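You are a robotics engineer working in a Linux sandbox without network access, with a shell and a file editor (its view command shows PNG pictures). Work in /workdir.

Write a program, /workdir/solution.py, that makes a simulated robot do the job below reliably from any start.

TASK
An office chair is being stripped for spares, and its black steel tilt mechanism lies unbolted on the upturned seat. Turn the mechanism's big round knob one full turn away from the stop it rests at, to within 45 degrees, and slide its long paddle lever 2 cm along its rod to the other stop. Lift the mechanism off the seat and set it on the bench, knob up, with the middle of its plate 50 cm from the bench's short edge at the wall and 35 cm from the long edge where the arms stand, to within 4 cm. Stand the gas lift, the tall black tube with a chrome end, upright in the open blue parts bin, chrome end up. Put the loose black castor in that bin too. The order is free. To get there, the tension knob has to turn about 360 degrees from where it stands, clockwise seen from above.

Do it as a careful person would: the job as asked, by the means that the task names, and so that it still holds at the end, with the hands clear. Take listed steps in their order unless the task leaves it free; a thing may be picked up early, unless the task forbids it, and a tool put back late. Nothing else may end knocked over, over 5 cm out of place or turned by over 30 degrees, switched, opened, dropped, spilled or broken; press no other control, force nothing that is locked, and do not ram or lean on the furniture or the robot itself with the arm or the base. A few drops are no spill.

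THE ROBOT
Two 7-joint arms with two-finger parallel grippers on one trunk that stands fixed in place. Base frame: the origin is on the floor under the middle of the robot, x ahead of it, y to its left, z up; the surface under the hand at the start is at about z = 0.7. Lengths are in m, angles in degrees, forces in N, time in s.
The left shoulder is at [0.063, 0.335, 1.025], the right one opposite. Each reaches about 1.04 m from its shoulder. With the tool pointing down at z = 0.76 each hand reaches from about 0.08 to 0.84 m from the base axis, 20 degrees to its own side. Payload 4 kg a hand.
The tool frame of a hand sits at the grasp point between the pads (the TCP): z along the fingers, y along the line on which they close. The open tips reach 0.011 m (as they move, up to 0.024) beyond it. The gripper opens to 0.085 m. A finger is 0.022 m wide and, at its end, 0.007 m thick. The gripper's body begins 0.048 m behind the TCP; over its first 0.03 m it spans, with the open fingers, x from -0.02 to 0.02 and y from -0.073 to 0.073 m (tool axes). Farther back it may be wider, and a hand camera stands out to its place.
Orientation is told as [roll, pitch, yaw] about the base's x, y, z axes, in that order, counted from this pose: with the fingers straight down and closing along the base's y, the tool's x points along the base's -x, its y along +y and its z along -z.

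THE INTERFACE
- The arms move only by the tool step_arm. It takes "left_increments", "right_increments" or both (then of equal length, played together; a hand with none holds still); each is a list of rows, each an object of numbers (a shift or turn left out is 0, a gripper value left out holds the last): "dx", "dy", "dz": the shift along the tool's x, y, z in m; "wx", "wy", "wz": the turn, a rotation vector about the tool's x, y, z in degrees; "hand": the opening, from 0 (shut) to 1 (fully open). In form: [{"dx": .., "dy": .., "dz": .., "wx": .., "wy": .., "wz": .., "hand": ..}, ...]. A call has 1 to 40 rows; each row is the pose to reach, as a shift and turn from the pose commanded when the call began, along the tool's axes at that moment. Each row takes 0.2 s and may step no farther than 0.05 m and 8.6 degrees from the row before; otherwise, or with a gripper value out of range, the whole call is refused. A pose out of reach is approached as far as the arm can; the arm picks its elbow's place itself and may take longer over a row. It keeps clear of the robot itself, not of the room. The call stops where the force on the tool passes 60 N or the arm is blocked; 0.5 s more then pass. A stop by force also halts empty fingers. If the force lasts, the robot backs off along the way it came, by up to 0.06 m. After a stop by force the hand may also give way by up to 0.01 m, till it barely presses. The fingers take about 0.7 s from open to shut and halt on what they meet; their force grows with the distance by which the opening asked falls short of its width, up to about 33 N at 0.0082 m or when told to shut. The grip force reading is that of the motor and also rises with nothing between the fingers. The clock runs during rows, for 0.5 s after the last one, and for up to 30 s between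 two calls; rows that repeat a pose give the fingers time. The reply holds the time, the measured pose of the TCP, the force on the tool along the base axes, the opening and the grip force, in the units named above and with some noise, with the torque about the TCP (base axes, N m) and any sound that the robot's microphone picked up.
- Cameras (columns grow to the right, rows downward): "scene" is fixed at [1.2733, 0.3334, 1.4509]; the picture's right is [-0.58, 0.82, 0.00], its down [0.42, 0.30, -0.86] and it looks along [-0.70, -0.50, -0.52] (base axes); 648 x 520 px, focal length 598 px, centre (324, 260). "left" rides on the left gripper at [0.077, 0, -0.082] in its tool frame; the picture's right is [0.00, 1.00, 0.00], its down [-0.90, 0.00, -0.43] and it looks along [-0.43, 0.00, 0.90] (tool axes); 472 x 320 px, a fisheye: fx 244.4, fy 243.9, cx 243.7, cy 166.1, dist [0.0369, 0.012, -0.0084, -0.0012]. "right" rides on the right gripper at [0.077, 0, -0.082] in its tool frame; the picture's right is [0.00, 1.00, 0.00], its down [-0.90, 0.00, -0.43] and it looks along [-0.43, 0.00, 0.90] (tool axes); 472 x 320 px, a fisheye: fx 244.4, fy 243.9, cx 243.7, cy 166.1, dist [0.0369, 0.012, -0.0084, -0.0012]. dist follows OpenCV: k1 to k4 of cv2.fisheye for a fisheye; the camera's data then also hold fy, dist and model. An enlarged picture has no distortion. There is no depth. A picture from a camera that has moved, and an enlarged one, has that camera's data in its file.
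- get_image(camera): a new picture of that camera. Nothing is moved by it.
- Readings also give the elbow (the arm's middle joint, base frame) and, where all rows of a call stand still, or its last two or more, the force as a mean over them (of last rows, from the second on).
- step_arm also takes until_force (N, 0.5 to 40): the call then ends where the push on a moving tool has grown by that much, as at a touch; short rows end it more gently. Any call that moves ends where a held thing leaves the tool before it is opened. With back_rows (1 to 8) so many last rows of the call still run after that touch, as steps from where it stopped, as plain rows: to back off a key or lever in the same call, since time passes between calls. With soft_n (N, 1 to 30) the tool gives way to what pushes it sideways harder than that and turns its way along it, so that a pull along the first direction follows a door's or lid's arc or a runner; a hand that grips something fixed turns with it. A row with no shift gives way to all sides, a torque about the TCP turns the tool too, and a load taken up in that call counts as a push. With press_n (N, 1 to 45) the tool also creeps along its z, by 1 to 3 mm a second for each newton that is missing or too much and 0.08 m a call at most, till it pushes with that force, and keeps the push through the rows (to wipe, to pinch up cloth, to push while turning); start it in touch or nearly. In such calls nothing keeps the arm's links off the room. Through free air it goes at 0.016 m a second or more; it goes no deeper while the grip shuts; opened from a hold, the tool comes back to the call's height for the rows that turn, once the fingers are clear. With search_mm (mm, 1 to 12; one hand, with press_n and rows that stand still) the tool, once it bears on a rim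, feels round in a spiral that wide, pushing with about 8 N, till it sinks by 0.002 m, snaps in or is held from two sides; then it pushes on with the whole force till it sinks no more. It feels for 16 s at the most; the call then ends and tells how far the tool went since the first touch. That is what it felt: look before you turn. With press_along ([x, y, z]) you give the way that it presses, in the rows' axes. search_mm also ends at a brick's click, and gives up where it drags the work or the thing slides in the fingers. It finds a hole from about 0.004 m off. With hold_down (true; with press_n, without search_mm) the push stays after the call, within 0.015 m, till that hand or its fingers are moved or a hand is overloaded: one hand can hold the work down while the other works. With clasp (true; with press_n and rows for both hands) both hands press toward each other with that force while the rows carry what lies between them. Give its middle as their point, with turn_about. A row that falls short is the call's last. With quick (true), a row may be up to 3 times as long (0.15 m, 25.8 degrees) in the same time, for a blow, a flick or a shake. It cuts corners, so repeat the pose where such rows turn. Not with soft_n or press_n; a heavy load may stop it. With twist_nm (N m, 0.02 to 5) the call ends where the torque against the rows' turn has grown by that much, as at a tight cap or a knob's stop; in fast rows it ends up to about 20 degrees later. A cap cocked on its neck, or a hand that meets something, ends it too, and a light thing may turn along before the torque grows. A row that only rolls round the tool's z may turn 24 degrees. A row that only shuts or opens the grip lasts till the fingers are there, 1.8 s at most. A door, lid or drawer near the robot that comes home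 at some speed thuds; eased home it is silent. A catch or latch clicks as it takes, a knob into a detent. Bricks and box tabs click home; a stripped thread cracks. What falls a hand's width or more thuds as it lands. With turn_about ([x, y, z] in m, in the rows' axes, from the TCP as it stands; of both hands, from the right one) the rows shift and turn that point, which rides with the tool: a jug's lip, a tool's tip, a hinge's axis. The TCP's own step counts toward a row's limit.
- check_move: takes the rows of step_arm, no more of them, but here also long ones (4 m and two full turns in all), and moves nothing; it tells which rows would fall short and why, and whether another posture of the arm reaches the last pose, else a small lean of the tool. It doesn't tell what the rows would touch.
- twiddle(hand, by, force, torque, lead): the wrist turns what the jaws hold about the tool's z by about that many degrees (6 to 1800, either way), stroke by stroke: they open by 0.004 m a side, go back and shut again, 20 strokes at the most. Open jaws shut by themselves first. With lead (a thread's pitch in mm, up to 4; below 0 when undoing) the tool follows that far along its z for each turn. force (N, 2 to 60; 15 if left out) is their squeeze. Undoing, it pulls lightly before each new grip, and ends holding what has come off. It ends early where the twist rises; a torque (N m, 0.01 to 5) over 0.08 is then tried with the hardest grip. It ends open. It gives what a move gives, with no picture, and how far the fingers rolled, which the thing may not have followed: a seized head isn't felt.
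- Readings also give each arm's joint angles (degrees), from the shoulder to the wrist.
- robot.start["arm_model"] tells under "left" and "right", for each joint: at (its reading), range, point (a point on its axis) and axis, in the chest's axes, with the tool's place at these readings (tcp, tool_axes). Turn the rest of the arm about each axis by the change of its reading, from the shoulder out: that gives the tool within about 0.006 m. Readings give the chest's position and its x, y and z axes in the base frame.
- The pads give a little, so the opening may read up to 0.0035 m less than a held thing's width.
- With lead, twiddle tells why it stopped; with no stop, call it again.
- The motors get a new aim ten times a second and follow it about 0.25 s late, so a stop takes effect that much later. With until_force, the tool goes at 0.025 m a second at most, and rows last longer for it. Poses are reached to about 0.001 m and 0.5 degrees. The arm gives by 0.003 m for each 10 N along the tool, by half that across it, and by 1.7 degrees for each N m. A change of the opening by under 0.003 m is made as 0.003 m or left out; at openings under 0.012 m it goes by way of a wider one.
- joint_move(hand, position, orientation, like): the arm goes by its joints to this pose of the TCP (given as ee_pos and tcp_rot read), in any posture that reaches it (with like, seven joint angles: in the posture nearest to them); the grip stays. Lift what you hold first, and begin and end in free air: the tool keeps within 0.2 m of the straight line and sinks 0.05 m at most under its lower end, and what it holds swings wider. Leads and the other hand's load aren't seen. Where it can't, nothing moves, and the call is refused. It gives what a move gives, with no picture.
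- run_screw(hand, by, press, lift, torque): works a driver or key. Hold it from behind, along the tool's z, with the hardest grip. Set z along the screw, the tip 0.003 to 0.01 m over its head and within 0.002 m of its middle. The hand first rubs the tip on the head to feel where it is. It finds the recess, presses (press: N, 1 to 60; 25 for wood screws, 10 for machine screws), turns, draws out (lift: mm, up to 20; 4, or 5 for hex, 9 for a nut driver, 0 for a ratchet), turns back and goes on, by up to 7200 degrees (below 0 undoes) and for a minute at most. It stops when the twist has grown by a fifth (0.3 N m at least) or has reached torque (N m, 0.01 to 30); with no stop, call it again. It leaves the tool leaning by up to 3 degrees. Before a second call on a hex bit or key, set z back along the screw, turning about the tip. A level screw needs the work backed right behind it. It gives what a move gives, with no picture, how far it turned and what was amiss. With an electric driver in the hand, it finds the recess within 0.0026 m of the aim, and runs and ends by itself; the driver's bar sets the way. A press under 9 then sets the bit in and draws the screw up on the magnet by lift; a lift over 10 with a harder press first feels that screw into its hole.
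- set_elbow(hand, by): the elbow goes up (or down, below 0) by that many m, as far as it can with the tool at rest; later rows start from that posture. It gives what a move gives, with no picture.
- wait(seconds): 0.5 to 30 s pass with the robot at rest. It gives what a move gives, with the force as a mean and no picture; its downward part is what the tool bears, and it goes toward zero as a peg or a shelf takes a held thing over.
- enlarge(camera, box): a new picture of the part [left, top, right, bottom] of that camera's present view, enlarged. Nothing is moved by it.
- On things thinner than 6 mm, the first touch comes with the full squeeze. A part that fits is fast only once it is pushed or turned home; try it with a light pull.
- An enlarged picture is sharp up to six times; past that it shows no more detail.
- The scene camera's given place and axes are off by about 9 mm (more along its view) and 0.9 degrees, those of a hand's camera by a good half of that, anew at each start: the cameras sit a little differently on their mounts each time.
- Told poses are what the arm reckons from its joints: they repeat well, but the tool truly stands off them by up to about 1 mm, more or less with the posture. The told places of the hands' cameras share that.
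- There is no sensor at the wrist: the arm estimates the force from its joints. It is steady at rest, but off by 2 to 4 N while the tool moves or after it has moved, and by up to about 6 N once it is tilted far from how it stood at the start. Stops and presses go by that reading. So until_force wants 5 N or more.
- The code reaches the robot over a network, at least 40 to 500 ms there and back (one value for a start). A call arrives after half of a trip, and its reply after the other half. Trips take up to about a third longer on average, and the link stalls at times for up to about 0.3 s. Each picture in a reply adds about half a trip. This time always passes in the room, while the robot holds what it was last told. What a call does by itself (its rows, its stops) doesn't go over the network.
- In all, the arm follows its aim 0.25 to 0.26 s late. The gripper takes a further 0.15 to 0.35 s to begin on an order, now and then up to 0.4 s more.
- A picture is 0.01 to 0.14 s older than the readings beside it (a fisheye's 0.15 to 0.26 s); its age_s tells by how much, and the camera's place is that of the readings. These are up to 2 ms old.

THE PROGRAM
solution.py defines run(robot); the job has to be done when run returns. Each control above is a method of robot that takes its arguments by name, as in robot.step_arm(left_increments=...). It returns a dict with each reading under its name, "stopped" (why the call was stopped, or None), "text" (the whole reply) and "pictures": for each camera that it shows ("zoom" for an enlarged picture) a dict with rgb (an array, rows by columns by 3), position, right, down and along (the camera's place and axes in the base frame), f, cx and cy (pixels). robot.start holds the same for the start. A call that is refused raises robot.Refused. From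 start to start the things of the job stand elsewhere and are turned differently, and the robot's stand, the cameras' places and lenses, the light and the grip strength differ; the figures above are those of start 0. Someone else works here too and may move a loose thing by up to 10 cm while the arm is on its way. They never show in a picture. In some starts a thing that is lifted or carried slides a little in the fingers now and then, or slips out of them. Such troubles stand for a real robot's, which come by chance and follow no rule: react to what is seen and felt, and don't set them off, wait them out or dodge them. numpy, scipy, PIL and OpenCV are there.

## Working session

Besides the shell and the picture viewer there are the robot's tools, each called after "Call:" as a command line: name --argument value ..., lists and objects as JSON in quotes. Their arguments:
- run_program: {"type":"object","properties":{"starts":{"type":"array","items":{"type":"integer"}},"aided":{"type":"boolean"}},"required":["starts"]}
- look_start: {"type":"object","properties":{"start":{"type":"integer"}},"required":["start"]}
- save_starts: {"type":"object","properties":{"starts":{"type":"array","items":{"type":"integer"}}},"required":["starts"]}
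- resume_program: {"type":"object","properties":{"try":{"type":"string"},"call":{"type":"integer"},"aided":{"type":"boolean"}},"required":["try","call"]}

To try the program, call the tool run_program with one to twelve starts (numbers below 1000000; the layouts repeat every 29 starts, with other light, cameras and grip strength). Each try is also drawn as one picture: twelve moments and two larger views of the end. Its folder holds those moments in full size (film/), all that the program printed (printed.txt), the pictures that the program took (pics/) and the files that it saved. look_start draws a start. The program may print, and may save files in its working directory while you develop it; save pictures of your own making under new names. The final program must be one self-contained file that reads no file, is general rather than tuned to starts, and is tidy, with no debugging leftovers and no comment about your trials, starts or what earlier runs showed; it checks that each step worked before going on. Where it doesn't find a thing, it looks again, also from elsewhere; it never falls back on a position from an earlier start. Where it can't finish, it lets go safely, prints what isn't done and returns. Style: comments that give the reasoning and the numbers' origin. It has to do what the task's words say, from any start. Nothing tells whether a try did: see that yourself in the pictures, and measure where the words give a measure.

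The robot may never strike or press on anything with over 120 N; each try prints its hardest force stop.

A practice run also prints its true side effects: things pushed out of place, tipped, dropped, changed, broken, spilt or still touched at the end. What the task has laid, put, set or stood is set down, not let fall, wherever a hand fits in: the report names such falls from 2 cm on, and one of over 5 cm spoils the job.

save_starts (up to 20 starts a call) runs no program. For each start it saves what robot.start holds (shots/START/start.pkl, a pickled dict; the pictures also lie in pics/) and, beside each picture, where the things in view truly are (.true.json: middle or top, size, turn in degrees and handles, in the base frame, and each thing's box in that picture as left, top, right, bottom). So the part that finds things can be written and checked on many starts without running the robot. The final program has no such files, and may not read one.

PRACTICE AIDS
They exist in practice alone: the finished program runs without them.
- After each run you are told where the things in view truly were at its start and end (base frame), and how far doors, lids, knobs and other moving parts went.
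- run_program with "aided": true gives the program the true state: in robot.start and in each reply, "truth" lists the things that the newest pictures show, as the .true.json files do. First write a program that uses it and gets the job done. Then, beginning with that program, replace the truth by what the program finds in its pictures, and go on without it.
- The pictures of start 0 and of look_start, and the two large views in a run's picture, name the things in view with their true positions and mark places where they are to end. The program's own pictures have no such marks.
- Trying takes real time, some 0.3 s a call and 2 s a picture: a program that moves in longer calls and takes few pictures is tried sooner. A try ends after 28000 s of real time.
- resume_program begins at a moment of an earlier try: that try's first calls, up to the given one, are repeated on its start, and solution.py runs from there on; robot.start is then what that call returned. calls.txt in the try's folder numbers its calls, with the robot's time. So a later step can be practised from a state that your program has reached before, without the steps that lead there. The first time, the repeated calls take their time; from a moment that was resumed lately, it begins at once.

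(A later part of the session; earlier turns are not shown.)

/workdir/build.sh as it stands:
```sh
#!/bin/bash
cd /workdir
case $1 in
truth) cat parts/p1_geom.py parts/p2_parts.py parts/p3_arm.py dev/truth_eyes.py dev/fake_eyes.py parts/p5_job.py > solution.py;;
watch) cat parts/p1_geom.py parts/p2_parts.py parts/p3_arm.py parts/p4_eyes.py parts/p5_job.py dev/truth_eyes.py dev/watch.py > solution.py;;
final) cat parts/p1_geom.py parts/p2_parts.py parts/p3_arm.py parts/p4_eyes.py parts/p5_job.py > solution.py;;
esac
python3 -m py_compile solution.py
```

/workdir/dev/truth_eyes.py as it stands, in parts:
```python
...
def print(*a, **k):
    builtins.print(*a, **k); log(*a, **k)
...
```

```bash
cd /workdir; cat parts/p3_arm.py
```

```text
# ------------------------------------------------------------------------------- the arms

UPPER_ARM, FOREARM, HAND = 0.4208, 0.3143, 0.3095     # joint 2 - joint 4 - joint 6 - TCP (arm_model)
JOINT_SIGNS = {"left": np.array([-1, 1, 1, 1, 1, 1, 1]), "right": np.array([1, 1, -1, 1, -1, 1, -1])}
FULL_OPENING = 0.085

# The arm's own masses (kg) and where they sit: shares of the upper arm, of the forearm and of
# the hand.  They are the data sheet's for this make of arm and gripper.
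LINK_MASSES = np.array([[1.164, 0.24, 0, 0], [1.164, 0.78, 0, 0], [0.93, 1, 0.24, 0],
                        [0.678, 1, 0.87, 0], [0.678, 1, 1, 0.15], [0.5, 1, 1, 0.44],
                        [1.1, 1, 1, 0.69]])
# Joint 2 is rated 39 N m, of which these masses and a load may take 36 before it stalls.  The
# 4 kg payload therefore holds near the body only: at arm's length 1.4 kg is all it bears.
SHOULDER_STALL = 36.2

# Balls (x, y, z, radius in tool axes) that cover wrist, gripper, fingers and cameras.
HAND_BALLS = np.array([[0, 0, -0.31, 0.055], [0, 0, -0.25, 0.05], [0, 0, -0.19, 0.045],
                       [0, 0, -0.145, 0.043], [0, 0, -0.11, 0.038], [0, 0, -0.07, 0.023],
                       [0.045, 0, -0.15, 0.035], [0.081, 0, -0.092, 0.021],
                       [0, 0.053, -0.07, 0.02], [0, -0.053, -0.07, 0.02],
                       [0, 0.052, -0.03, 0.016], [0, -0.052, -0.03, 0.016],
                       [0, 0.045, 0.0, 0.013], [0, -0.045, 0.0, 0.013]])
LINK_RADIUS = 0.052
LEAST_ROOM = 0.01           # arm poses and found places are each good to some 5 mm

Load = namedtuple("Load", "weight centre balls")       # what a hand carries, in tool axes
Route = namedtuple("Route", "poses postures cost")     # cost: that of its most strained posture
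NO_LOAD = Load(0.0, np.zeros(3), np.zeros((0, 4)))


class Link:
    """The connection to the robot; it keeps the newest readings."""

    def __init__(self, robot):
        self.robot = robot
        self.readings = dict(robot.start)

    def call(self, control, **arguments):
        try:
            reply = getattr(self.robot, control)(**arguments)
        except self.robot.Refused as refusal:
            raise Trouble(f"{control} was refused: {refusal}") from refusal
        self.readings.update(reply)
        return reply


class Arm:
    """One arm: its readings, its moves and a model to plan its postures with.

    `obstacles` is a function that gives the Blocks to keep clear of.
    """

    def __init__(self, link, side, obstacles):
        self.link, self.side, self.obstacles = link, side, obstacles
        model = link.readings["arm_model"][side]
        first, second = np.array(model["point"][:2]) + link.readings["chest position"]
        self.shoulder = at_height(first, second[2])
        self.limits = np.array(model["range"]) + [6, -6]      # spare for the model's error
        self.signs = JOINT_SIGNS[side]
        self.other = None
        self.target = self.pose         # rows count from the commanded pose, not the measured
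        self.load = NO_LOAD

    def reading(self, name):
        return np.array(self.link.readings[f"{self.side}_{name}"], float)

    @property
    def pose(self):
        turn = Rotation.from_euler("xyz", self.reading("tcp_rot"), degrees=True)
        return Pose(self.reading("ee_pos"), turn.as_matrix() @ TOOL_AT_ZERO)

    @property
    def joints(self):
        return self.reading("joint angles")

    @property
    def opening(self):
        return float(self.reading("grip_width"))

    # -- the model: a ball joint at shoulder and wrist (true to about 0.012 m at the elbow)

    def chain(self, q):
        """Upper arm, forearm and hand as vectors (n, 3, 3), and the tool's axes, for joints q."""
        a = (np.atleast_2d(q) * self.signs).T
        upper = rot_z(a[0]) @ rot_y(a[1])
        fore = upper @ rot_z(a[2]) @ rot_y(a[3])
        tool = fore @ rot_z(a[4]) @ rot_y(a[5]) @ rot_z(a[6] + 180)
        return np.stack([UPPER_ARM * upper[..., 2], FOREARM * fore[..., 2], HAND * tool[..., 2]], 1), tool

    def postures(self, pose):
        """All joint angles that give this pose, with the elbow swung round in steps of 7.5."""
        span = pose.p - HAND * pose.R[:, 2] - self.shoulder
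        length = np.linalg.norm(span)
        if not 0.25 < length < UPPER_ARM + FOREARM - 0.008:
            return np.zeros((0, 7))
        axis = span / length
        along = (UPPER_ARM ** 2 - FOREARM ** 2 + length ** 2) / (2 * length)
        above = unit(UP - axis[2] * axis)
        swing = np.radians(np.arange(-120, 121, 7.5))[:, None]
        elbow = along * axis + np.sqrt(UPPER_ARM ** 2 - along ** 2) * (
            np.cos(swing) * above + np.sin(swing) * np.cross(above, axis))
        frame, angles = np.eye(3), []
        for direction in (unit(elbow), unit(span - elbow), pose.R[:, 2] + 0 * elbow):
            seen = (direction[:, None] @ frame)[:, 0]
            angles += [bearing(seen), np.degrees(np.arccos(np.clip(seen[:, 2], -1, 1)))]
            frame = frame @ rot_z(angles[-2]) @ rot_y(angles[-1])
        q = np.stack(angles + [bearing(-pose.R[:, 0] @ frame)], 1)
        # The wrist can also bend the other way, with the joints beside it turned half round.
        q = np.vstack([q, q * [1, 1, 1, 1, 1, -1, 1] + [0, 0, 0, 0, 180, 0, 180]])
        q = wrap(q * self.signs)
        return q[((q > self.limits[:, 0]) & (q < self.limits[:, 1])).all(1)]

    def balls(self, q, load):
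        """Centres (n, k, 3) and radii (k) of the balls that cover the arm and its load."""
        links, tool = self.chain(q)
        shares = [[s, 0, 0] for s in np.linspace(0.15, 1, 8)] + [[1, s, 0] for s in np.linspace(0.15, 0.85, 5)]
        hand = np.vstack([HAND_BALLS, load.balls])
        tips = links.sum(1)[:, None] + hand[:, :3] @ tool.transpose(0, 2, 1)
        centres = self.shoulder + np.concatenate([np.array(shares) @ links, tips], 1)
        return centres, np.r_[np.full(len(shares), LINK_RADIUS), hand[:, 3]]

    def room(self, q, load):
        """The least gap between arm or load and the obstacles, the other arm or its own upper part."""
        centres, radii = self.balls(q, load)
        gap = np.min([block.distance(centres) for block in self.obstacles()], 0)
        others, other_radii = self.other.balls(self.other.joints, self.other.load)
        between = distance.cdist(centres.reshape(-1, 3), others[0]) - other_radii
        # The robot refuses moves that bring its own parts close, hence 0.03 m more between them.
        gap = np.minimum(gap, between.min(1).reshape(gap.shape) - 0.03)
        column = Block(level(self.shoulder), np.zeros(2), self.shoulder[2]).distance(centres[:, 10:])
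        upper = np.linalg.norm(centres[:, 10:] - centres[:, 2:3], axis=-1)
        gap[:, 10:] = np.minimum(gap[:, 10:], np.minimum(column, upper) - LINK_RADIUS - 0.03)
        return (gap - radii).min(1)

    def shoulder_torque(self, q, load):
        """Gravity's torque on joint 2.  It falls when the elbow swings sideways, since only the
        reach in the upper arm's own direction counts; joint 3 takes the rest."""
        links, tool = self.chain(q)
        moment = 9.81 * (LINK_MASSES[:, 0] @ LINK_MASSES[:, 1:]) @ links
        moment = moment + load.weight * (links.sum(1) + tool @ load.centre)
        return np.abs((moment * toward(np.atleast_2d(q)[:, 0] * self.signs[0])).sum(1))

    def strain(self, q, load):
        """How bad each posture is: near obstacles, heavy on joint 2 or low at the elbow."""
        if not len(q):
            return np.zeros(0)
        room, torque = self.room(q, load), self.shoulder_torque(q, load)
        elbow = self.chain(q)[0][:, 0, 2]
        cost = (np.maximum(0.06 - room, 0) / 0.02) ** 2 + np.maximum(torque - 32, 0) ** 2 + 3 * (UPPER_ARM - elbow)
        return np.where((room > LEAST_ROOM) & (torque < SHOULDER_STALL + 1), cost, np.inf)

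    def remoteness(self, q):
        return (((q - self.joints) / 90) ** 2).sum(-1)

    def least_strain(self, pose, load):
        return self.strain(self.postures(pose), load).min(initial=np.inf)

    def jumps(self, first, last):
        """The joints' changes; with the wrist nearly straight, joints 5 and 7 undo each other."""
        jump = (last - first) * self.signs
        bend = np.radians(np.maximum(np.abs(first[..., 5]), np.abs(last[..., 5])))
        jump[..., 6] += jump[..., 4] * np.cos(bend)
        jump[..., 4] *= np.sqrt(np.maximum(np.sin(bend), 0.2))
        return np.abs(jump)

    def route(self, poses, loads, first=None):
        """The best Route through closely spaced poses, or None; `first` is a posture to lead on from."""
        stages = [] if first is None else [(first[None], [0.0], None)]
        total = np.zeros(1)
        for pose, load in zip(poses, loads):
            q = self.postures(pose)
            strain = self.strain(q, load)
            q, strain = q[np.isfinite(strain)], strain[np.isfinite(strain)]
            cost, origin = strain, None
            if len(q) and stages:
                jump = self.jumps(stages[-1][0], q[:, None])
                ways = total + np.where(jump.max(-1) < 45, ((jump / 25) ** 2).sum(-1), np.inf)
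                origin, cost = ways.argmin(1), cost + ways.min(1)
            elif len(q):
                cost = cost + self.remoteness(q)
            if not np.isfinite(cost).any():
                return None
            stages.append((q, strain, origin))
            total = cost
        index, postures, worst = total.argmin(), [], 0.0
        for q, strain, origin in reversed(stages):
            postures.append(q[index])
            worst = max(worst, strain[index])
            index = None if origin is None else origin[index]
        return Route(poses, postures[::-1][-len(poses):], worst)

    def clear_between(self, first, last):
        """For pairs of postures: whether the arm is free while all joints run evenly between."""
        first, last = np.broadcast_arrays(np.atleast_2d(first), np.atleast_2d(last))
        share = np.linspace(0, 1, 17)[:, None, None]
        q = (first + share * (last - first)).reshape(-1, 7)
        room = self.room(q, self.load).reshape(17, -1)
        tool = self.chain(q)[0].sum(1).reshape(17, -1, 3)
        # Past 0.2 m of stray or 0.05 m of sag joint_move would pick some other way, unchecked.
        stray = np.linalg.norm(tool - tool[0] - share * (tool[-1] - tool[0]), axis=-1).max(0)
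        sag = np.minimum(tool[0, :, 2], tool[-1, :, 2]) - tool[..., 2].min(0)
        wanted = np.minimum(0.03, np.minimum(room[0], room[-1]) - 0.003)
        return (room.min(0) > wanted) & (stray < 0.15) & (sag < 0.035)

    # -- moves

    def finish(self, reply, target):
        """Note what is commanded now; True if the move ran to its end."""
        reached = not reply["stopped"] and np.linalg.norm(self.pose.p - target.p) < 0.025
        self.target = target if reached else self.pose
        return reached

    def swing(self, pose, q):
        """Go by the joints to a pose, in the posture q."""
        angles = Rotation.from_matrix(pose.R @ TOOL_AT_ZERO).as_euler("xyz", degrees=True)
        reply = self.link.call("joint_move", hand=self.side, position=pose.p.tolist(),
                               orientation=angles.tolist(), like=np.asarray(q).tolist())
        if not self.finish(reply, pose):
            raise Trouble(f"the {self.side} arm stopped short: {reply['stopped']}")

    def roll_of(self, q):
        return q[6] * self.signs[6]

    def roll(self, angle):
        """Turn the last joint alone; above 0 is clockwise, looking along the fingers."""
        self.swing(Pose(self.target.p, self.target.R @ rot_z(angle)), self.joints + np.eye(7)[6] * self.signs * angle)

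    def stray(self, first, last, postures):
        """How far a swing keeps from the tool poses of some postures, in units of what is allowed."""
        links, tool = self.chain(np.linspace(first, last, 41))
        wanted_links, wanted_tool = self.chain(np.array(postures))
        miss = np.linalg.norm(links.sum(1)[:, None] - wanted_links.sum(1), axis=-1) / 0.006
        lean = np.linalg.norm(tool[:, None] - wanted_tool, axis=-2).max(-1) / np.radians(3)
        return np.maximum(miss, lean).min(0).max()

    def hop(self, pose, q):
        """Swing to a pose close by, in so many pieces that the tool keeps to the straight line."""
        start, here = self.target, self.joints
        tips = self.chain(np.linspace(here, q, 3))[0].sum(1)
        pieces = int(np.ceil(np.sqrt(np.linalg.norm(tips[1] - (tips[0] + tips[2]) / 2) / 0.004)))
        step = np.r_[pose.p - start.p, Rotation.from_matrix(pose.R @ start.R.T).as_rotvec()]
        for share in np.arange(1, pieces) / pieces:
            self.swing(start.nudged(share * step), here + share * (q - here))
        self.swing(pose, q)

    def follow(self, poses, postures):
        """Go along a route in as few swings as keep the tool within 0.006 m and 3 degrees of it."""
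        done = -1
        while done < len(poses) - 1:
            here, reach = (self.joints if done < 0 else postures[done]), done + 1
            for last in range(done + 2, len(poses)):
                q = np.linspace(here, postures[last], 21)
                worst = self.shoulder_torque(np.array(postures[done + 1:last + 1]), self.load).max()
                if (self.stray(here, postures[last], postures[done + 1:last]) > 1
                        or self.room(q, self.load._replace(balls=NO_LOAD.balls)).min() < LEAST_ROOM
                        or self.shoulder_torque(q[2:], self.load).max() > max(worst, SHOULDER_STALL - 2)):
                    break
                reach = last
            (self.hop if reach == done + 1 else self.swing)(poses[reach], postures[reach])
            done = reach

    def close_in(self, poses, postures):
        """Go along a route in short hops, feeling after each whether the fingers have met something.

        Rows would not do here: with the wrist nearly straight they throw the elbow about.
        """
        free = self.reading("contact_force")
        for pose, q in zip(poses, postures):
            self.hop(pose, q)
            if np.linalg.norm(self.reading("contact_force") - free) > 15:
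                raise Trouble(f"the {self.side} hand met something on its way in")

    def easiest(self, pose, count):
        """The few postures for a pose that are least strained and nearest to the present one."""
        q = self.postures(pose)
        cost = self.strain(q, self.load) + self.remoteness(q)
        return q[[i for i in np.argsort(cost)[:count] if np.isfinite(cost[i])]]

    def travel(self, pose, posture=None):
        """Go through free air to a pose: directly, or else by way of one or two other postures."""
        goals = self.easiest(pose, 8) if posture is None else np.atleast_2d(posture)
        if not len(goals):
            raise Trouble(f"the {self.side} arm has no free posture for {pose.p.round(2)}")
        direct = self.clear_between(self.joints, goals)
        if direct.any():
            return self.swing(pose, goals[direct.argmax()])
        for q in self.detour(self.joints, goals[0]):
            links, tool = self.chain(q)
            self.swing(Pose(self.shoulder + links[0].sum(0), tool[0]), q)
        return self.swing(pose, goals[0])

    def detour(self, first, last):
        """Postures, drawn at random round the direct way, through which the way is free."""
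        dice = np.random.default_rng(0)

        def length(a, b):
            return np.linalg.norm((a - b) * [2, 2, 1.5, 1.5, 1, 1, 0.5], axis=-1)

        for spread in (12, 25, 40):
            q = first + dice.random((700, 1)) * (last - first) + dice.normal(0, spread, (700, 7))
            q = q[((q > self.limits[:, 0]) & (q < self.limits[:, 1])).all(1)]
            q = q[self.room(q, self.load) > 0.045]
            q = q[np.argsort(length(first, q) + length(q, last))[:150]]
            if not len(q):
                continue
            out, home = self.clear_between(first, q), self.clear_between(q, last)
            if (out & home).any():
                return [q[(out & home).argmax()]]
            pairs = np.array([(a, b) for a in q[out][:15] for b in q[home][:15]])
            if len(pairs):
                free = pairs[self.clear_between(pairs[:, 0], pairs[:, 1])]
                if len(free):
                    return free[(length(first, free[:, 0]) + length(*free.swapaxes(0, 1))
                                 + length(free[:, 1], last)).argmin()]
        raise Trouble(f"the {self.side} arm finds no free way")

    def line(self, pose, step=0.03, turn=6.0, **options):
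        """Go straight to a pose, by so much a row; False if the move was stopped."""
        while True:
            start = self.target
            whole = np.r_[start.local(pose.p), Rotation.from_matrix(start.R.T @ pose.R).as_rotvec(degrees=True)]
            count = max(1, int(np.ceil(max(np.linalg.norm(whole[:3]) / step, np.linalg.norm(whole[3:]) / turn))))
            rows = np.outer(np.arange(1, min(count, 40) + 1) / count, whole)      # 40 rows a call
            reply = self.link.call("step_arm", **options, **{
                f"{self.side}_increments": [dict(zip(("dx", "dy", "dz", "wx", "wy", "wz"), row))
                                            for row in rows.tolist()]})
            end = Pose(start(rows[-1, :3]), start.R @ Rotation.from_rotvec(rows[-1, 3:], degrees=True).as_matrix())
            if not self.finish(reply, end):
                return False
            if count <= 40:
                return True

    def go(self, pose, **options):
        """Like line, for a move that nothing should stop."""
        if not self.line(pose, **options):
            raise Trouble(f"the {self.side} arm stopped short: {self.link.readings['stopped']}")

    def grip(self, opening):
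        rows = [{"hand": min(1.0, opening / FULL_OPENING)}]
        self.finish(self.link.call("step_arm", **{f"{self.side}_increments": rows}), self.target)

    def force(self):
        """The force on the tool, as a mean at rest."""
        self.link.call("wait", seconds=0.6)
        return self.reading("contact_force")
```

```bash
cd /workdir; cat parts/p5_job.py
```

```text
# ------------------------------------------------------------------------------- the job

FROM_WALL_EDGE, FROM_ARMS_EDGE = 0.50, 0.35
HOVER = 0.09                # from here the camera sees the part and the fingers are clear of it
WAY_IN = 4                  # poses from the hover to the grasp
CLEARANCE = 0.03            # under a carried part
LANDING = 0.02              # the last stretch down is made by feel
ALMOST = 0.01 * UP          # ... so that a hand need only be clear this far above its place
FLOOR_TOP = 3.0             # a height for blocks that nothing may pass over

# The robot's own stand: the beam that carries the arms and the post on it.
STAND = [Block(level([0, 0, 0]), np.array([0.18, 0.46]), 0.745),
         Block(level([-0.035, 0, 0]), np.array([0.03, 0.03]), FLOOR_TOP)]

# hold: the tool's pose in the part's axes; width: what the jaws then read; cost: how unwelcome;
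# leans: the part's poses, in its level axes, from standing level to the way that it is carried.
Grasp = namedtuple("Grasp", "hold width cost leans", defaults=([level([0, 0, 0])],))
# landing: from how high above its pose the part is lowered by feel.
Place = namedtuple("Place", "pose landing cost")
Plan = namedtuple("Plan", "arm grasp route place")


def hover_over(tool):
    """Up and back from a grasp, so that the open fingers leave the part cleanly."""
    return tool.shifted(HOVER * unit(UP - tool.R[:, 2]))


def way_in(tool):
    return [Pose(p, tool.R) for p in np.linspace(hover_over(tool).p, tool.p, WAY_IN)]


def as_load(part, hold, bulk=True):
    balls = np.c_[hold.local(part.balls[:, :3]), part.balls[:, 3]] if bulk else NO_LOAD.balls
    return Load(part.weight, hold.local(part.centre), balls)


def moved(a, b, symmetric=False):
    """Whether two sightings differ by more than a grasp or a set-down forgives."""
    return apart(a.p, b.p) > 0.012 or (not symmetric and abs(wrap(a.yaw - b.yaw)) > 8)


class Job:
    def __init__(self, robot):
        self.link = Link(robot)
        self.eyes = Eyes(self.link)
        self.arms = [Arm(self.link, side, self.obstacles) for side in ("left", "right")]
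        self.left, self.right = self.arms
        self.left.other, self.right.other = self.right, self.left
        self.fixed = STAND + [Block(level([0, 0, 0]), np.array([2.0, 2.0]), BENCH)]
        self.where = {}             # part's name -> its pose when last seen
        self.in_hand = None         # the part being worked on is no obstacle
        self.goal = None
        self.knob_turned = 0.0

    # -- knowing the bench

    def obstacles(self, but=None):
        return self.fixed + [block for part in (MECHANISM, BIN, CASTOR, GAS_LIFT)
                             if part.name in self.where and part is not self.in_hand and part is not but
                             for block in blocks_of(part, self.where[part.name])]

    def at(self, part):
        if part.name not in self.where:
            raise Trouble(f"the {part.name} is nowhere to be seen")
        return self.where[part.name]

    def resting(self, part):
        return level(self.at(part).p, self.at(part).yaw)

    def park(self, arm):
        """Hand high above the bench in front of its shoulder, the camera looking over the work."""
        pose = Pose(np.array([0.36, 0.85 * arm.shoulder[1], BENCH + 0.52]), TOOL_AT_ZERO)
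        if np.linalg.norm(arm.target.p - pose.p) > 0.005:
            arm.travel(pose)

    def survey(self):
        for arm in self.arms:
            self.park(arm)
        self.where.update(self.eyes.survey(self.where))
        if self.goal is None:
            corner, seat = self.eyes.bench()
            self.goal = corner([FROM_ARMS_EDGE, -FROM_WALL_EDGE, 0])
            self.fixed += [seat, Block(level(corner([0, 1.0, 0]), corner.yaw), np.array([2.0, 1.0]), FLOOR_TOP)]

    def look_again(self, arm, part):
        """Find a part anew with a hand's camera; True if it is no longer where it was."""
        before = self.at(part)
        found = self.eyes.close_look(arm.side, part, before)
        if found is None:
            raise Trouble(f"the {part.name} is not where it was")
        self.where[part.name] = found
        return moved(before, found, symmetric=part is GAS_LIFT)

    def in_bin(self, part):
        return (np.abs(self.at(BIN).local(self.at(part).p)[:2]) < [0.11, 0.07]).all()

    def gaps(self, centres, radii, but=None):
        """For each set of balls (n, k, 3): the least gap to what stands on the bench."""
        return np.min([(block.distance(np.asarray(centres)) - radii).min(-1)
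                       for block in self.obstacles(but) if block.top > BENCH], 0)

    def part_gaps(self, part, poses):
        return self.gaps([pose(part.balls[:, :3]) for pose in poses], part.balls[:, 3], but=part)

    # -- planning a carry

    def carry_route(self, arm, part, grasp, place, first, bound):
        """The Route that takes a part to just above a Place, if it costs less than `bound`.

        The way runs up, round the shoulder and down, as low as it can: the lower, the less harm
        is done if the part slips.  Unless the part is held already, the way in comes before it.
        """
        hold, leans, goal = grasp.hold, grasp.leans, place.pose
        load, weight = as_load(part, hold), as_load(part, hold, bulk=False)
        held = arm.load is not NO_LOAD
        start = arm.target.then(hold.inverse()) if held else self.resting(part)
        lead = [arm.target] if held else way_in(start.then(hold))
        ends = np.array([start.p, goal.p]) - arm.shoulder
        reach, angle = np.hypot(ends[:, 0], ends[:, 1]), bearing(ends)
        sweep = angle[1] - angle[0]
        turn = sweep + wrap(goal.yaw - start.yaw - sweep)
        steps = int(max(apart(start.p, goal.p) / 0.035, abs(turn) / 10)) + 1
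        low = goal.shifted(place.landing * UP)
        lowest = max(self.at(part).p[2] + CLEARANCE, goal.p[2] + CLEARANCE, low.p[2])

        def column(pose, z):
            heights = np.linspace(pose.p[2], z, int(np.ceil(abs(z - pose.p[2]) / 0.035)) + 1)
            return [level(at_height(pose.p, height), pose.yaw) for height in heights[1:]]

        best = None
        for extra in np.arange(0, 0.16, 0.025):
            height, penalty = lowest + extra, 60 * extra
            if penalty >= (best.cost if best else bound):
                break
            across = [level(at_height(arm.shoulder + np.interp(s, [0, 1], reach) * toward(angle[0] + s * sweep),
                                      height), start.yaw + s * turn) for s in np.linspace(0, 1, steps + 1)[1:]]
            # 0.015 m lower, for what the part may sag or slide in the fingers.
            if self.part_gaps(part, [pose.shifted(-0.015 * UP).then(leans[-1]) for pose in across]).min() < LEAST_ROOM:
                continue
            up = [start.then(lean) for lean in leans[1:]] + [pose.then(leans[-1]) for pose in column(start, height)]
            down = [pose.then(leans[-1]) for pose in column(across[-1], low.p[2])]
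            down += [low.then(lean) for lean in leans[-2::-1]]
            by_feel = column(low, goal.p[2] + ALMOST[2])
            poses = up + [pose.then(leans[-1]) for pose in across] + down + by_feel
            loads = [weight] * len(lead + up) + [load] * len(across) + [weight] * len(down + by_feel)
            route = arm.route(lead + [pose.then(hold) for pose in poses], loads, first)
            if route and route.cost + penalty < (best.cost if best else bound):
                best = Route(route.poses[:-len(by_feel)], route.postures[:-len(by_feel)], route.cost + penalty)
        return best

    def plan_carry(self, part, places, picks, from_here):
        """The best Plan among some picks (arm, grasp) and the Places that go with each hold.

        The strain at a way's two ends is quick to find and bounds its cost, so that only the
        promising ways need be worked out.
        """
        def strain(arm, grasp, pose):
            return arm.least_strain(pose.shifted(ALMOST).then(grasp.hold), as_load(part, grasp.hold, bulk=False))

        start = self.resting(part)
        rated = [(0.0 if from_here else strain(arm, grasp, start), arm, grasp) for arm, grasp in picks]
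        options = []
        for at_start, arm, grasp in sorted(rated, key=lambda pick: pick[0] + pick[2].cost)[:12]:
            for place in places(grasp.hold) if np.isfinite(at_start) else []:
                cost = place.cost + grasp.cost + abs(wrap(place.pose.yaw - start.yaw)) / 90
                options.append((cost + max(at_start, strain(arm, grasp, place.pose)), cost, arm, grasp, place))
        best, least = None, np.inf
        for count, (bound, cost, arm, grasp, place) in enumerate(sorted(options, key=lambda option: option[0])):
            if bound >= least or count > (25 if best else 150):
                break
            route = self.carry_route(arm, part, grasp, place, arm.joints if from_here else None, least - cost)
            if route:
                best, least = Plan(arm, grasp, route, place), cost + route.cost
        if best is None:
            raise Trouble(f"there is no free way to carry the {part.name}")
        return best

    def plan_reach(self, part, picks, from_here, dislike=lambda arm, q: 0.0):
        """The Plan for the easiest of some picks, for work on a part where it stands."""
        options = []
        for arm, grasp in picks:
            route = arm.route(way_in(self.resting(part).then(grasp.hold)), [NO_LOAD] * WAY_IN,
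                              arm.joints if from_here else None)
            if route:
                cost = grasp.cost + route.cost + arm.remoteness(route.postures[0]) + dislike(arm, route.postures[-1])
                options.append((cost, Plan(arm, grasp, route, None)))
        if not options:
            raise Trouble(f"no hand can get at the {part.name}")
        return min(options, key=lambda option: option[0])[1]

    # -- taking and putting

    def take(self, part, grasps, planner):
        """Bring a hand over a part, following it if someone moves it meanwhile, and grip it.

        planner(picks, from_here) gives a Plan for the part as it is known; the last is returned.
        """
        for _ in range(4):
            self.in_hand = part
            arm, grasp, route, _ = planner([(arm, grasp) for arm in self.arms for grasp in grasps], False)
            self.in_hand = None
            self.park(arm.other)
            arm.travel(route.poses[0], route.postures[0])
            if not self.look_again(arm, part):
                break
        else:
            raise Trouble(f"the {part.name} does not stay put")
        self.in_hand = part
        plan = planner([(arm, grasp)], True)
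        arm.close_in(plan.route.poses[:WAY_IN], plan.route.postures[:WAY_IN])
        arm.grip(0.0)
        self.check_hold(arm, part, grasp)
        return plan

    def check_hold(self, arm, part, grasp):
        if abs(arm.opening - grasp.width) > 0.008:
            raise Trouble(f"the {part.name} is not in the jaws (they read {arm.opening:.3f} m)")

    def let_go(self, arm):
        """Open and back away, first by a little only so that the fingers touch nothing beside."""
        arm.load = NO_LOAD
        arm.grip(arm.opening + 0.016)
        way_out = way_in(arm.target)[-2::-1]
        route = arm.route(way_out, [NO_LOAD] * len(way_out), arm.joints)
        if route:
            arm.follow(route.poses, route.postures)
        else:
            arm.go(way_out[-1], step=0.02)
        arm.grip(FULL_OPENING)
        self.in_hand = None

    def set_down(self, arm, part, place):
        """Lower till the support bears the part's weight and a little more; False if that is too soon.

        A part that has slid in the fingers lands up to 0.02 m early.
        """
        start = arm.target
        if arm.line(start.shifted(-(place.landing + 0.015) * UP), step=0.004, until_force=part.weight + 6):
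            raise Trouble(f"the {part.name} met nothing to stand on")
        if start.p[2] - arm.pose.p[2] > place.landing - 0.022:
            return True
        arm.go(start)
        return False

    def transfer(self, part, grasps, places, landmark=None):
        """Pick a part up and set it down at one of `places`, which may depend on a `landmark`."""
        taken = []

        def planner(picks, from_here):
            return self.plan_carry(part, lambda hold: [place for place in places(hold) if all(
                apart(place.pose.p, spot) > 0.015 for spot in taken)], picks, from_here)

        arm, grasp, route, place = self.take(part, grasps, planner)
        arm.load = as_load(part, grasp.hold)
        arm.follow(route.poses[WAY_IN:], route.postures[WAY_IN:])
        for _ in range(4):
            self.check_hold(arm, part, grasp)
            if landmark is None or not self.look_again(arm, landmark):
                if self.set_down(arm, part, place):
                    break
                taken.append(place.pose.p)
            _, _, route, place = planner([(arm, grasp)], True)
            arm.follow(route.poses, route.postures)
        else:
            raise Trouble(f"the {part.name} finds no place to stand")
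        self.where[part.name] = arm.pose.then(grasp.hold.inverse())
        self.let_go(arm)

    # -- the steps

    def places_in_bin(self, part, wanted_gap, forward):
        """Places on the bin's floor where part and hand have room; `forward` draws them to its front."""
        def places(hold):
            bin_pose = self.at(BIN)
            balls = np.vstack([part.balls, np.c_[hold(HAND_BALLS[:, :3]) + ALMOST, HAND_BALLS[:, 3]]])
            spots = np.array([[x, y, BIN_FLOOR] for x in np.arange(-0.08, 0.071, 0.01)
                              for y in np.arange(-0.03, 0.031, 0.01)])
            rated = []
            for turn in np.arange(0, 360, 20):
                yaw = bin_pose.yaw + turn
                rear = (part.balls[:, :3] @ rot_z(turn)[0] - part.balls[:, 3]).min()
                gaps = self.gaps(Pose(bin_pose(spots)[:, None], rot_z(yaw))(balls[:, :3]), balls[:, 3])
                costs = np.where(gaps > 0.006, (np.maximum(wanted_gap - gaps, 0) / 0.004) ** 2, np.inf)
                costs += forward * (0.04 - spots[:, 0] - rear)
                rated += [Place(level(bin_pose(spots[i]), yaw), BIN_RIM, costs[i])
                          for i in np.argsort(costs)[:2] if np.isfinite(costs[i])]
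            return rated
        return places

    def bin_castor(self):
        if self.in_bin(CASTOR):
            return
        # The wheel spins freely, so the castor rolls out of jaws that meet its hood aslant.  They
        # take the wheel alone, past the hood's two ends, or else wheel and hood along the stem.
        grasps = [Grasp(Pose(at_height(0.004 * toward(line + 90), CASTOR_TOP - 0.008), aim(line + side, tilt)),
                        0.061, cost + abs(tilt) / 14)
                  for line, cost in ((77, 0), (0, 3)) for side in (90, -90) for tilt in (0, 14, -14)]
        self.transfer(CASTOR, grasps, self.places_in_bin(CASTOR, 0.02, 100), BIN)

    def bin_gas_lift(self):
        if self.in_bin(GAS_LIFT):
            return
        # From the side, under the chrome end's top: the palm stays off the valve's button there.
        grasps = [Grasp(Pose(np.array([0, 0, GAS_LIFT_TOP - below]), aim(heading, tilt)), 0.027, cost)
                  for heading in range(0, 360, 20) for tilt, below, cost in ((55, 0.06, 0), (25, 0.03, 3))]
        self.transfer(GAS_LIFT, grasps, self.places_in_bin(GAS_LIFT, 0.032, 0), BIN)

    def room_at_paddle(self, poses):
        """Whether a hand could get at the paddle; a ball of its size stands in for it."""
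        spot = at_height(PADDLE - [0.01, 0, 0], 0.1)
        return self.gaps([pose([spot]) for pose in poses], 0.065, but=MECHANISM) > LEAST_ROOM

    def places_for_mechanism(self):
        """Places at the goal and, for the heavy lift off the seat, also stops on the way to it."""
        shifts = [(0, 0), (0, -0.012), (0.012, 0), (0, 0.012), (-0.012, 0)]
        if self.at(MECHANISM).p[2] > BENCH + 0.02:
            shifts += [(x, y) for x in (-0.08, -0.04, 0, 0.04, 0.08) for y in (-0.04, -0.08, -0.12, -0.16)]
        poses = [level(self.goal + [x, y, 0], yaw) for x, y in shifts for yaw in range(-30, 91, 10)]
        places = []
        for pose, gap, free in zip(poses, self.part_gaps(MECHANISM, poses), self.room_at_paddle(poses)):
            off = apart(pose.p, self.goal)
            if gap > 0.012 and (free or off > 0.02):
                places.append(Place(pose, LANDING, (6 if off > 0.02 else 60 * off) + (max(0.05 - gap, 0) / 0.015) ** 2))
        return places

    def move_mechanism(self):
        # The jaws take the knob along a line that passes (nearly) over the centre of mass, 17
        # degrees off the plate's long axis; otherwise the plate swings down about that line.
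        # A flat hand keeps the arm's own weight nearer to the shoulder.
        turns = [(aim(heading + side, tilt), abs(heading + 14) / 2 + tilt / 50)
                 for heading in (-14, -9) for side in (0, 180) for tilt in (0, 30, 55, 65, 74, 80)]
        leans = [tipped(np.array([-0.087, -0.12, 0]), -104, angle) for angle in (0, 7, 14, 20)]
        grasps = [Grasp(Pose(KNOB - 0.004 * R[:, 2], R), 0.057, cost, leans) for R, cost in turns]
        for _ in range(3):
            now = self.at(MECHANISM)
            if apart(now.p, self.goal) < 0.026 and self.room_at_paddle([now])[0]:
                return
            places = self.places_for_mechanism()
            self.transfer(MECHANISM, grasps, lambda hold: places)
            self.survey()

    def slide_lever(self):
        if self.eyes.slide > LEVER_TRAVEL - 0.003:
            return
        spot = at_height(PADDLE - [self.eyes.slide, 0, 0], 0.03)
        grasps = [Grasp(Pose(spot, aim(heading, tilt)), 0.036, abs(tilt) / 10)
                  for heading in (22, 202) for tilt in (0, -25, 25)]
        arm = self.take(MECHANISM, grasps, partial(self.plan_reach, MECHANISM)).arm
        pull = -self.at(MECHANISM).R[:, 0] * [1, 1, 0]
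        arm.line(arm.target.shifted((LEVER_TRAVEL - self.eyes.slide + 0.006) * pull), step=0.003)
        self.let_go(arm)

    def turn_knob(self):
        if self.knob_turned > 345:
            return
        grasps = [Grasp(Pose(KNOB + [0, 0, 0.008], aim(heading, 0)), 0.057, 0) for heading in range(0, 360, 30)]
        arm = self.take(MECHANISM, grasps, partial(
            self.plan_reach, MECHANISM, dislike=lambda arm, q: (arm.roll_of(q) + 90) ** 2 / 200)).arm
        while True:
            stroke = min(360 - self.knob_turned, 180, 160 - arm.roll_of(arm.joints))
            arm.roll(stroke)
            self.knob_turned += stroke
            self.eyes.close_look(arm.side, MECHANISM, self.at(MECHANISM), quiet=True)
            if self.knob_turned > 345:
                break
            arm.grip(FULL_OPENING)
            arm.roll(-stroke)
            arm.grip(0.0)
        self.let_go(arm)

    def recover(self):
        for arm in self.arms:
            arm.target = arm.pose
            if arm.opening < FULL_OPENING - 0.004 or arm.load is not NO_LOAD:
                if arm.load is not NO_LOAD and arm.opening > 0.01:
                    arm.line(arm.target.shifted(-0.2 * UP), step=0.005, until_force=arm.load.weight + 6)
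                self.let_go(arm)
        self.in_hand = None


def run(robot):
    job = Job(robot)
    for step in (job.bin_castor, job.move_mechanism, job.slide_lever, job.turn_knob, job.bin_gas_lift):
        for _ in range(3):
            try:
                print("STEP", step.__name__)
                job.survey()
                step()
                break
            except Trouble as trouble:
                print(f"{step.__name__}: {trouble}")
                job.recover()
    job.survey()
```

```bash
cd /workdir; cat dev/truth_eyes.py dev/fake_eyes.py dev/cam.py dev/rect.py sp.py mont.py tab.py; ls runs; ls runs/012_start19 | head -100
```

```text
import pickle, time
np.set_printoptions(precision=3, suppress=True, linewidth=220)
TRUTH = {}
import builtins
def log(*a, **k):
    with open('log.txt', 'a') as f: builtins.print(*a, file=f, **k)
def print(*a, **k):
    builtins.print(*a, **k); log(*a, **k)
def truth_pose(part):
    T = TRUTH
    if part is MECHANISM:
        t = T['tilt mechanism']; return level(np.array(t['centre']) - [0, 0, 0.033], t['yaw'] + 90)
    if part is BIN:
        t = T['blue parts bin']; return level(at_height(t['centre'], BENCH), bearing(np.array(t['handles'][0]) - t['centre']))
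    if part is GAS_LIFT:
        t = T['spare gas lift']
        if t['tilt'] > 10: return None
        return level(at_height(t['centre'], t['foot_top_z'][0]), 0)
    if part is CASTOR:
        t = T['spare castor']; c = np.array(t['centre'])
        yaw = t['yaw'] - 90
        return level(at_height(c - 0.032 * toward(yaw) + 0.003 * toward(yaw + 90), c[2] - 0.027), yaw)
def brief():
    out = []
    for n, k in (('tilt mechanism', 'mech'), ('tension knob', 'knob'), ('tilt lock lever', 'lever'), ('blue parts bin', 'bin'), ('spare gas lift', 'gas'), ('spare castor', 'cas'), ('spare castor wheel', 'wheel')):
        t = TRUTH.get(n)
        if t: out.append((k, (t['now'],) if 'now' in t else tuple(t['centre']) + (t.get('yaw'), t.get('tilt'))))
    return dict(out)
_call = Link.call
_last = {}
def logged(self, control, **a):
    try:
        r = _call(self, control, **a)
    except Trouble as e:
        log('   REFUSED', control, e); raise
    for t in r.get('truth') or []: TRUTH[t['name']] = t
    L = self.readings; self.n = getattr(self, 'n', 0) + 1
    if control not in ('get_image', 'enlarge'):
        hs = [a['hand']] if 'hand' in a else [h for h in ('left', 'right') if h + '_increments' in a] or [getattr(self, 'h', 'left')]
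        h = self.h = hs[0]
        log(f"  {self.n:3d} {L['t']:6.1f} {control[:5]} {h[0]}", L[h + '_ee_pos'], [round(x) for x in L[h + '_tcp_rot']], 'F', L[h + '_contact_force'], 'T', L[h + '_wrist_torque'], 'w', L[h + '_grip_width'], L[h + '_grasp_force'], 'q', [round(x) for x in L[h + '_joint angles']], (L['stopped'] or '')[:110])
    b = brief()
    ch = {k: v for k, v in b.items() if k not in _last or np.abs((np.array(v, float) - np.array(_last[k], float)) / ([0.002] * 3 + [1.5, 1.5] if len(v) > 1 else [0.0005 if k == 'lever' else 1])).max() > 1}
    if ch:
        log('        truth', ch); _last.update(ch)
    return r
Link.call = logged


def project(pic, P):
    d = np.asarray(P, float) - pic['position']
    x, y, z = d @ pic['right'], d @ pic['down'], d @ pic['along']
    r = np.hypot(x, y) + 1e-12; t = np.arctan2(r, z); k = pic['dist']; t2 = t * t
    s = t * (1 + t2 * (k[0] + t2 * (k[1] + t2 * (k[2] + t2 * k[3])))) / r
    return np.stack([pic['cx'] + pic['f'] * x * s, pic['cy'] + pic['fy'] * y * s], -1)
class Eyes:
    def __init__(s, link):
        s.link = link; s.k = 0
        for t in link.readings.get('truth', []): TRUTH[t['name']] = t
    @property
    def slide(s): return TRUTH['tilt lock lever']['now']
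    def keep(s, tag, pic):
        s.k += 1
        pickle.dump(dict(pic=pic, truth=dict(TRUTH), readings={k: v for k, v in s.link.readings.items() if k not in ('pictures', 'truth')}), open(f'p{s.k:03d}_{tag}.pkl', 'wb'))
    def wide(s, side, tag):
        pic = s.link.call('get_image', camera=side)['pictures'][side]; s.keep(f'{tag}_{side}', pic); return pic
    def zoom(s, side, pic, part, tag):
        pose = truth_pose(part)
        if pose is None: return
        pts = np.array([[x + a * hx, y + b * hy, c * top] for x, y, hx, hy, top in part.blocks for a in (-1, 1) for b in (-1, 1) for c in (0, 1)])
        uv = project(pic, pose(pts)); lo, hi = uv.min(0), uv.max(0); c = (lo + hi) / 2; h = max((hi - lo).max() / 2 + 10, 40)
        box = [int(v) for v in np.clip(np.r_[c - h, c + h], 0, [472, 320, 472, 320])]
        if min(box[2] - box[0], box[3] - box[1]) > 30:
            s.keep(f'{tag}_{side}_{part.name[:3]}Z', s.link.call('enlarge', camera=side, box=box)['pictures']['zoom'])
    def survey(s, where):
        s.link.call('wait', seconds=0.5)
        for side in ('left', 'right'):
            pic = s.wide(side, 'sv')
            if not where or s.k > 30:
                for part in ((CASTOR, BIN) if side == 'left' else (MECHANISM, GAS_LIFT)): s.zoom(side, pic, part, 'sv')
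        return {p.name: truth_pose(p) for p in (MECHANISM, BIN, CASTOR, GAS_LIFT) if truth_pose(p) is not None}
    def bench(s):
        c = np.array(TRUTH['assembly bench']['top'])
        return level(c + [-0.39, 0.65, 0]), Block(level(c + [0.244, -0.391, 0], -62), np.array([0.234, 0.218]), 0.76)
    def close_look(s, side, part, before, quiet=False):
        if quiet:
            s.link.call('get_image', camera=side); return
        s.link.call('wait', seconds=0.5)
        if part is BIN: s.wide('left' if side == 'right' else 'right', 'cl_bin2')
        pic = s.wide(side, 'cl_' + part.name[:3])
        return truth_pose(part)
import numpy as np, cv2, pickle
def project(pic,P):
    P=np.asarray(P,float); d=P-np.asarray(pic['position'])
    x,y,z=d@np.asarray(pic['right']),d@np.asarray(pic['down']),d@np.asarray(pic['along'])
    if pic.get('model')=='fisheye':
        r=np.hypot(x,y)+1e-12; t=np.arctan2(r,z); k=pic['dist']; t2=t*t
        s=t*(1+t2*(k[0]+t2*(k[1]+t2*(k[2]+t2*k[3]))))/r
    else: s=1/np.maximum(z,1e-6)
    return np.stack([pic['cx']+pic['f']*x*s,pic['cy']+pic.get('fy',pic['f'])*y*s],-1)
def rays(pic,uv):
    uv=np.asarray(uv,float); x=(uv[...,0]-pic['cx'])/pic['f']; y=(uv[...,1]-pic['cy'])/pic.get('fy',pic['f'])
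    if pic.get('model')=='fisheye':
        r=np.hypot(x,y)+1e-12; t=r.copy(); k=pic['dist']
        for _ in range(8):
            t2=t*t; t=r/(1+t2*(k[0]+t2*(k[1]+t2*(k[2]+t2*k[3]))))
        x,y,z=x/r*np.sin(t),y/r*np.sin(t),np.cos(t)
    else: z=np.ones_like(x)
    d=x[...,None]*np.asarray(pic['right'])+y[...,None]*np.asarray(pic['down'])+z[...,None]*np.asarray(pic['along'])
    return d/np.linalg.norm(d,axis=-1,keepdims=True)
def onplane(pic,uv,z):
    d=rays(pic,uv); c=np.asarray(pic['position']); return c+d*((z-c[2])/d[...,2])[...,None]
def tri(obs):
    A=np.zeros((3,3)); b=np.zeros(3)
    for pic,uv in obs:
        d=rays(pic,uv); M=np.eye(3)-np.outer(d,d); A+=M; b+=M@pic['position']
    return np.linalg.solve(A,b)
def L(p): return pickle.load(open(p,'rb'))
import sys,pickle,numpy as np,cv2
sys.path.insert(0,'/workdir'); sys.path.insert(0,'/workdir/dev')
from cam import *
from mont import mont,lab
def rect(pic,c,z,half,res,yaw=0,g=0.7,grid=0.01):
    n=int(half/res); a=np.arange(-n,n+1)*res
    X,Y=np.meshgrid(a,-a); cs,sn=np.cos(np.radians(yaw)),np.sin(np.radians(yaw))
    P=np.stack([c[0]+cs*X-sn*Y,c[1]+sn*X+cs*Y,0*X+z],-1)
    uv=project(pic,P).astype(np.float32)
    im=cv2.remap(pic['rgb'],uv[...,0],uv[...,1],cv2.INTER_CUBIC); im=(255*(im/255.)**g).astype(np.uint8)
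    o=im.copy()
    for k in range(-int(half/grid),int(half/grid)+1):
        p=int(round(n+k*grid/res)); col=(255,0,0) if k==0 else (0,255,255) if k%5==0 else (255,255,0)
        cv2.line(o,(p,0),(p,2*n),col,1); cv2.line(o,(0,p),(2*n,p),col,1)
    return cv2.addWeighted(o,.3,im,.7,0)
import sys,glob,pickle,os
from mont import *
# sp.py cols gamma glob...
ims=[]
for g in sys.argv[3:]:
    for f in sorted(glob.glob(g)):
        i=pickle.load(open(f,'rb'))['pic']['rgb']
        ims.append(lab((255*(i/255.)**float(sys.argv[2])).astype(np.uint8),f.split('/')[-2].split('_')[-1][5:]+':'+os.path.basename(f)[1:-4]))
mont(ims,int(sys.argv[1]),'/tmp/m.png',scale=min(1,2000/(472*int(sys.argv[1]))))
import sys,pickle,numpy as np,cv2
def mont(ims,cols,path,scale=1):
    h=max(i.shape[0] for i in ims); w=max(i.shape[1] for i in ims)
    rows=(len(ims)+cols-1)//cols
    M=np.zeros((rows*h,cols*w,3),np.uint8)
    for k,i in enumerate(ims):
        if i.ndim==2: i=np.dstack([i]*3)
        M[k//cols*h:k//cols*h+i.shape[0],k%cols*w:k%cols*w+i.shape[1]]=i
    if scale!=1: M=cv2.resize(M,None,fx=scale,fy=scale,interpolation=cv2.INTER_AREA if scale<1 else cv2.INTER_CUBIC)
    cv2.imwrite(path,M[...,::-1])
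def lab(i,t):
    i=np.ascontiguousarray(i).copy(); cv2.putText(i,str(t),(5,22),0,0.7,(255,255,0),2); return i
def st(s): return pickle.load(open(f'/workdir/shots/{s}/start.pkl','rb'))
if __name__=='__main__':
    cam=sys.argv[1]; ss=[int(a) for a in sys.argv[3:]]
    mont([lab(st(s)['pictures'][cam]['rgb'],s) for s in ss],int(sys.argv[2]),'/tmp/m.png')
import json,pickle,glob,numpy as np
def truth(s):
    T={}
    for f in glob.glob(f'shots/{s}/pics/*.true.json'):
        for t in json.load(open(f))['things']: T[t['name']]=t
    return T
if __name__=='__main__':
  names=set()
  for s in range(40):
    T=truth(s); d=pickle.load(open(f'shots/{s}/start.pkl','rb')); names|=set(T)
    g=lambda n,k: T.get(n,{}).get(k)
    print(s,'bench',g('assembly bench','top'),g('assembly bench','yaw'),'mech',g('tilt mechanism','centre'),g('tilt mechanism','yaw'),'gas',g('spare gas lift','centre')[:2],'bin',g('blue parts bin','centre')[:2],g('blue parts bin','yaw'),'cas',g('spare castor','centre'),g('spare castor','yaw'),g('spare castor','tilt'),'cam',d['pictures']['scene']['position'])
  print(names)
002_start1
004_start0
005_start0
006_start15
007_start2
008_start2
009_start0
009_start1
010_start13
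010_start15
010_start18
010_start19
010_start2
010_start4
011_start2
012_start18
012_start19
012_start2
012_start24
012_start3
012_start4
012_start5
012_start6
calls.txt
film
film.png
log.txt
p001_sv_left.pkl
p002_sv_left_casZ.pkl
p003_sv_left_binZ.pkl
p004_sv_right.pkl
p005_sv_right_tilZ.pkl
p006_sv_right_gasZ.pkl
p007_cl_cas_right.pkl
p008_cl_bin2_left.pkl
p009_cl_bin_right.pkl
p010_sv_left.pkl
p011_sv_right.pkl
p012_cl_til_right.pkl
p013_sv_left.pkl
p014_sv_right.pkl
p015_sv_left.pkl
p016_sv_right.pkl
p017_cl_til_right.pkl
p018_sv_left.pkl
p019_sv_right.pkl
p020_cl_til_left.pkl
p021_sv_left.pkl
p022_sv_right.pkl
p023_cl_gas_right.pkl
p024_cl_bin2_left.pkl
p025_cl_bin_right.pkl
p026_sv_left.pkl
p027_sv_right.pkl
pics
printed.txt
solution.py
```

```bash
cd /workdir; ./build.sh truth; cat dev/mock.py; nproc; free -g; python3 -c "import cv2,scipy,numpy;print(cv2.__version__,scipy.__version__,numpy.__version__)"
```

```text
"""Kinematic mock of the robot, for testing the planner offline."""
import sys,pickle,time,numpy as np
sys.path.insert(0,'/workdir')
import solution as S
from tab import truth
from scipy.spatial.transform import Rotation as Rot
class Refused(Exception): pass
class Robot:
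    Refused=Refused
    def __init__(s,n):
        s.start=pickle.load(open(f'/workdir/shots/{n}/start.pkl','rb')); s.r=dict(s.start); s.r['t']=0
        S.TRUTH.clear(); S.TRUTH.update(truth(n)); s.job=None; s.held=None
    def arm(s,h): return s.job.left if h=='left' else s.job.right
    def put(s,h,pose,q):
        s.r[h+'_ee_pos']=pose.p.round(4).tolist(); s.r[h+'_tcp_rot']=Rot.from_matrix(pose.R@S.TOOL_AT_ZERO).as_euler('xyz',degrees=True).tolist(); s.r[h+'_joint angles']=list(q)
        if s.held and s.held[0]==h: s.W[s.held[1].name]=pose.then(s.held[2])
    def out(s,st=None): s.r['stopped']=st; return dict(s.r)
    def wait(s,seconds): s.r['t']+=seconds; return s.out()
    def joint_move(s,hand,position,orientation,like):
        s.r['t']+=max(1.7,np.abs(np.array(like)-s.r[hand+'_joint angles']).max()/27)
        s.put(hand,S.Pose(np.array(position),Rot.from_euler('xyz',orientation,degrees=True).as_matrix()@S.TOOL_AT_ZERO),like); return s.out()
    def step_arm(s,**k):
        h='left' if 'left_increments' in k else 'right'; a=s.arm(h); rows=k[h+'_increments']; r=rows[-1]; s.r['t']+=.5+.2*len(rows)
        if 'hand' in r:
            if r['hand']==0:
                p=s.job.in_hand; loc=s.W[p.name].local(a.target.p)
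                w={'castor':.06,'gas lift':.027}.get(p.name,.057 if loc[0]>-.1 else .036); s.r[h+'_grip_width']=w
                s.held=(h,p,a.target.inverse().then(s.W[p.name]))
            else: s.r[h+'_grip_width']=r['hand']*.085; s.held=None
            return s.out()
        t=a.target; pose=S.Pose(t([r['dx'],r['dy'],r['dz']]),t.R@Rot.from_rotvec([r['wx'],r['wy'],r['wz']],degrees=True).as_matrix()); st=None
        if 'until_force' in k and s.held and a.load is not S.NO_LOAD:
            z=pose.then(s.held[2]).p[2]; pose=pose.shifted([0,0,(0.70 if s.held[1] is S.MECHANISM else 0.705)-z]); st='touch'
        if s.held and a.load is S.NO_LOAD: s.held=None
        q=a.postures(pose)
        if not len(q): return s.out('out of reach')
        s.put(h,pose,q[np.abs(q-a.joints).sum(1).argmin()]); return s.out(st)
def go(n,quiet=True):
    R=Robot(n); tp=S.truth_pose
    R.W={p.name:tp(p) for p in (S.MECHANISM,S.BIN,S.CASTOR,S.GAS_LIFT)}
    class E(S.Eyes):
        slide=0
        def survey(s,w): return dict(R.W)
        def close_look(s,side,part,before,quiet=False): return R.W[part.name]
    old=S.Eyes; S.Eyes=E
    if quiet: S.Link.call=S._call
    job=S.Job(R); R.job=job; S.Eyes=old
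    ap=job.take
    def ap2(part,grasps,planner):
        p=ap(part,grasps,planner); t=p.grasp.hold
        print('   ',part.name,p.arm.side,'head %.0f tilt %.0f'%(S.bearing(t.R[:,0]),np.degrees(np.arccos(np.clip(-t.R[2,2],-1,1)))),end=' ')
        if p.place: print('to',(R.W['bin'].local(p.place.pose.p) if part is not S.MECHANISM else p.place.pose.p-job.goal)[:2].round(3),round(p.place.pose.yaw),'pc %.1f'%p.place.cost,end=' ')
        print('cost %.1f'%p.route.cost,end=' '); return p
    job.take=ap2
    for a in job.arms:
        def fol(poses,post,a=a,f=a.follow):
            q=np.array(post); t0=R.r['t']; f(poses,post)
            if a.load is not S.NO_LOAD: print('| zmax %.3f torque %.1f room %.3f t %.0f'%(max(p.p[2] for p in poses),a.shoulder_torque(q,a.load).max(),a.room(q,S.NO_LOAD).min(),R.r['t']-t0),end='')
        a.follow=fol
    t0=time.time(); print('START',n)
    import os
    if os.environ.get('M'): R.W[S.CASTOR.name]=R.W[S.BIN.name]
    for step in (job.move_mechanism,job.slide_lever) if os.environ.get('M') else (job.bin_castor,job.move_mechanism,job.slide_lever,job.turn_knob,job.bin_gas_lift):
        t1=time.time()
        try: job.survey(); step()
        except S.Trouble as e: print('  TROUBLE',step.__name__,e); job.recover()
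        print(' cpu %.1f'%(time.time()-t1))
    print('   sim t %.0f'%R.r['t'])
if __name__=='__main__':
    for n in sys.argv[1:]: go(int(n),quiet=len(sys.argv)>2)
2
               total        used        free      shared  buff/cache   available
Mem:               3           0           3           0           0           3
Swap:              0           0           0
4.12.0 1.16.1 2.3.5
```

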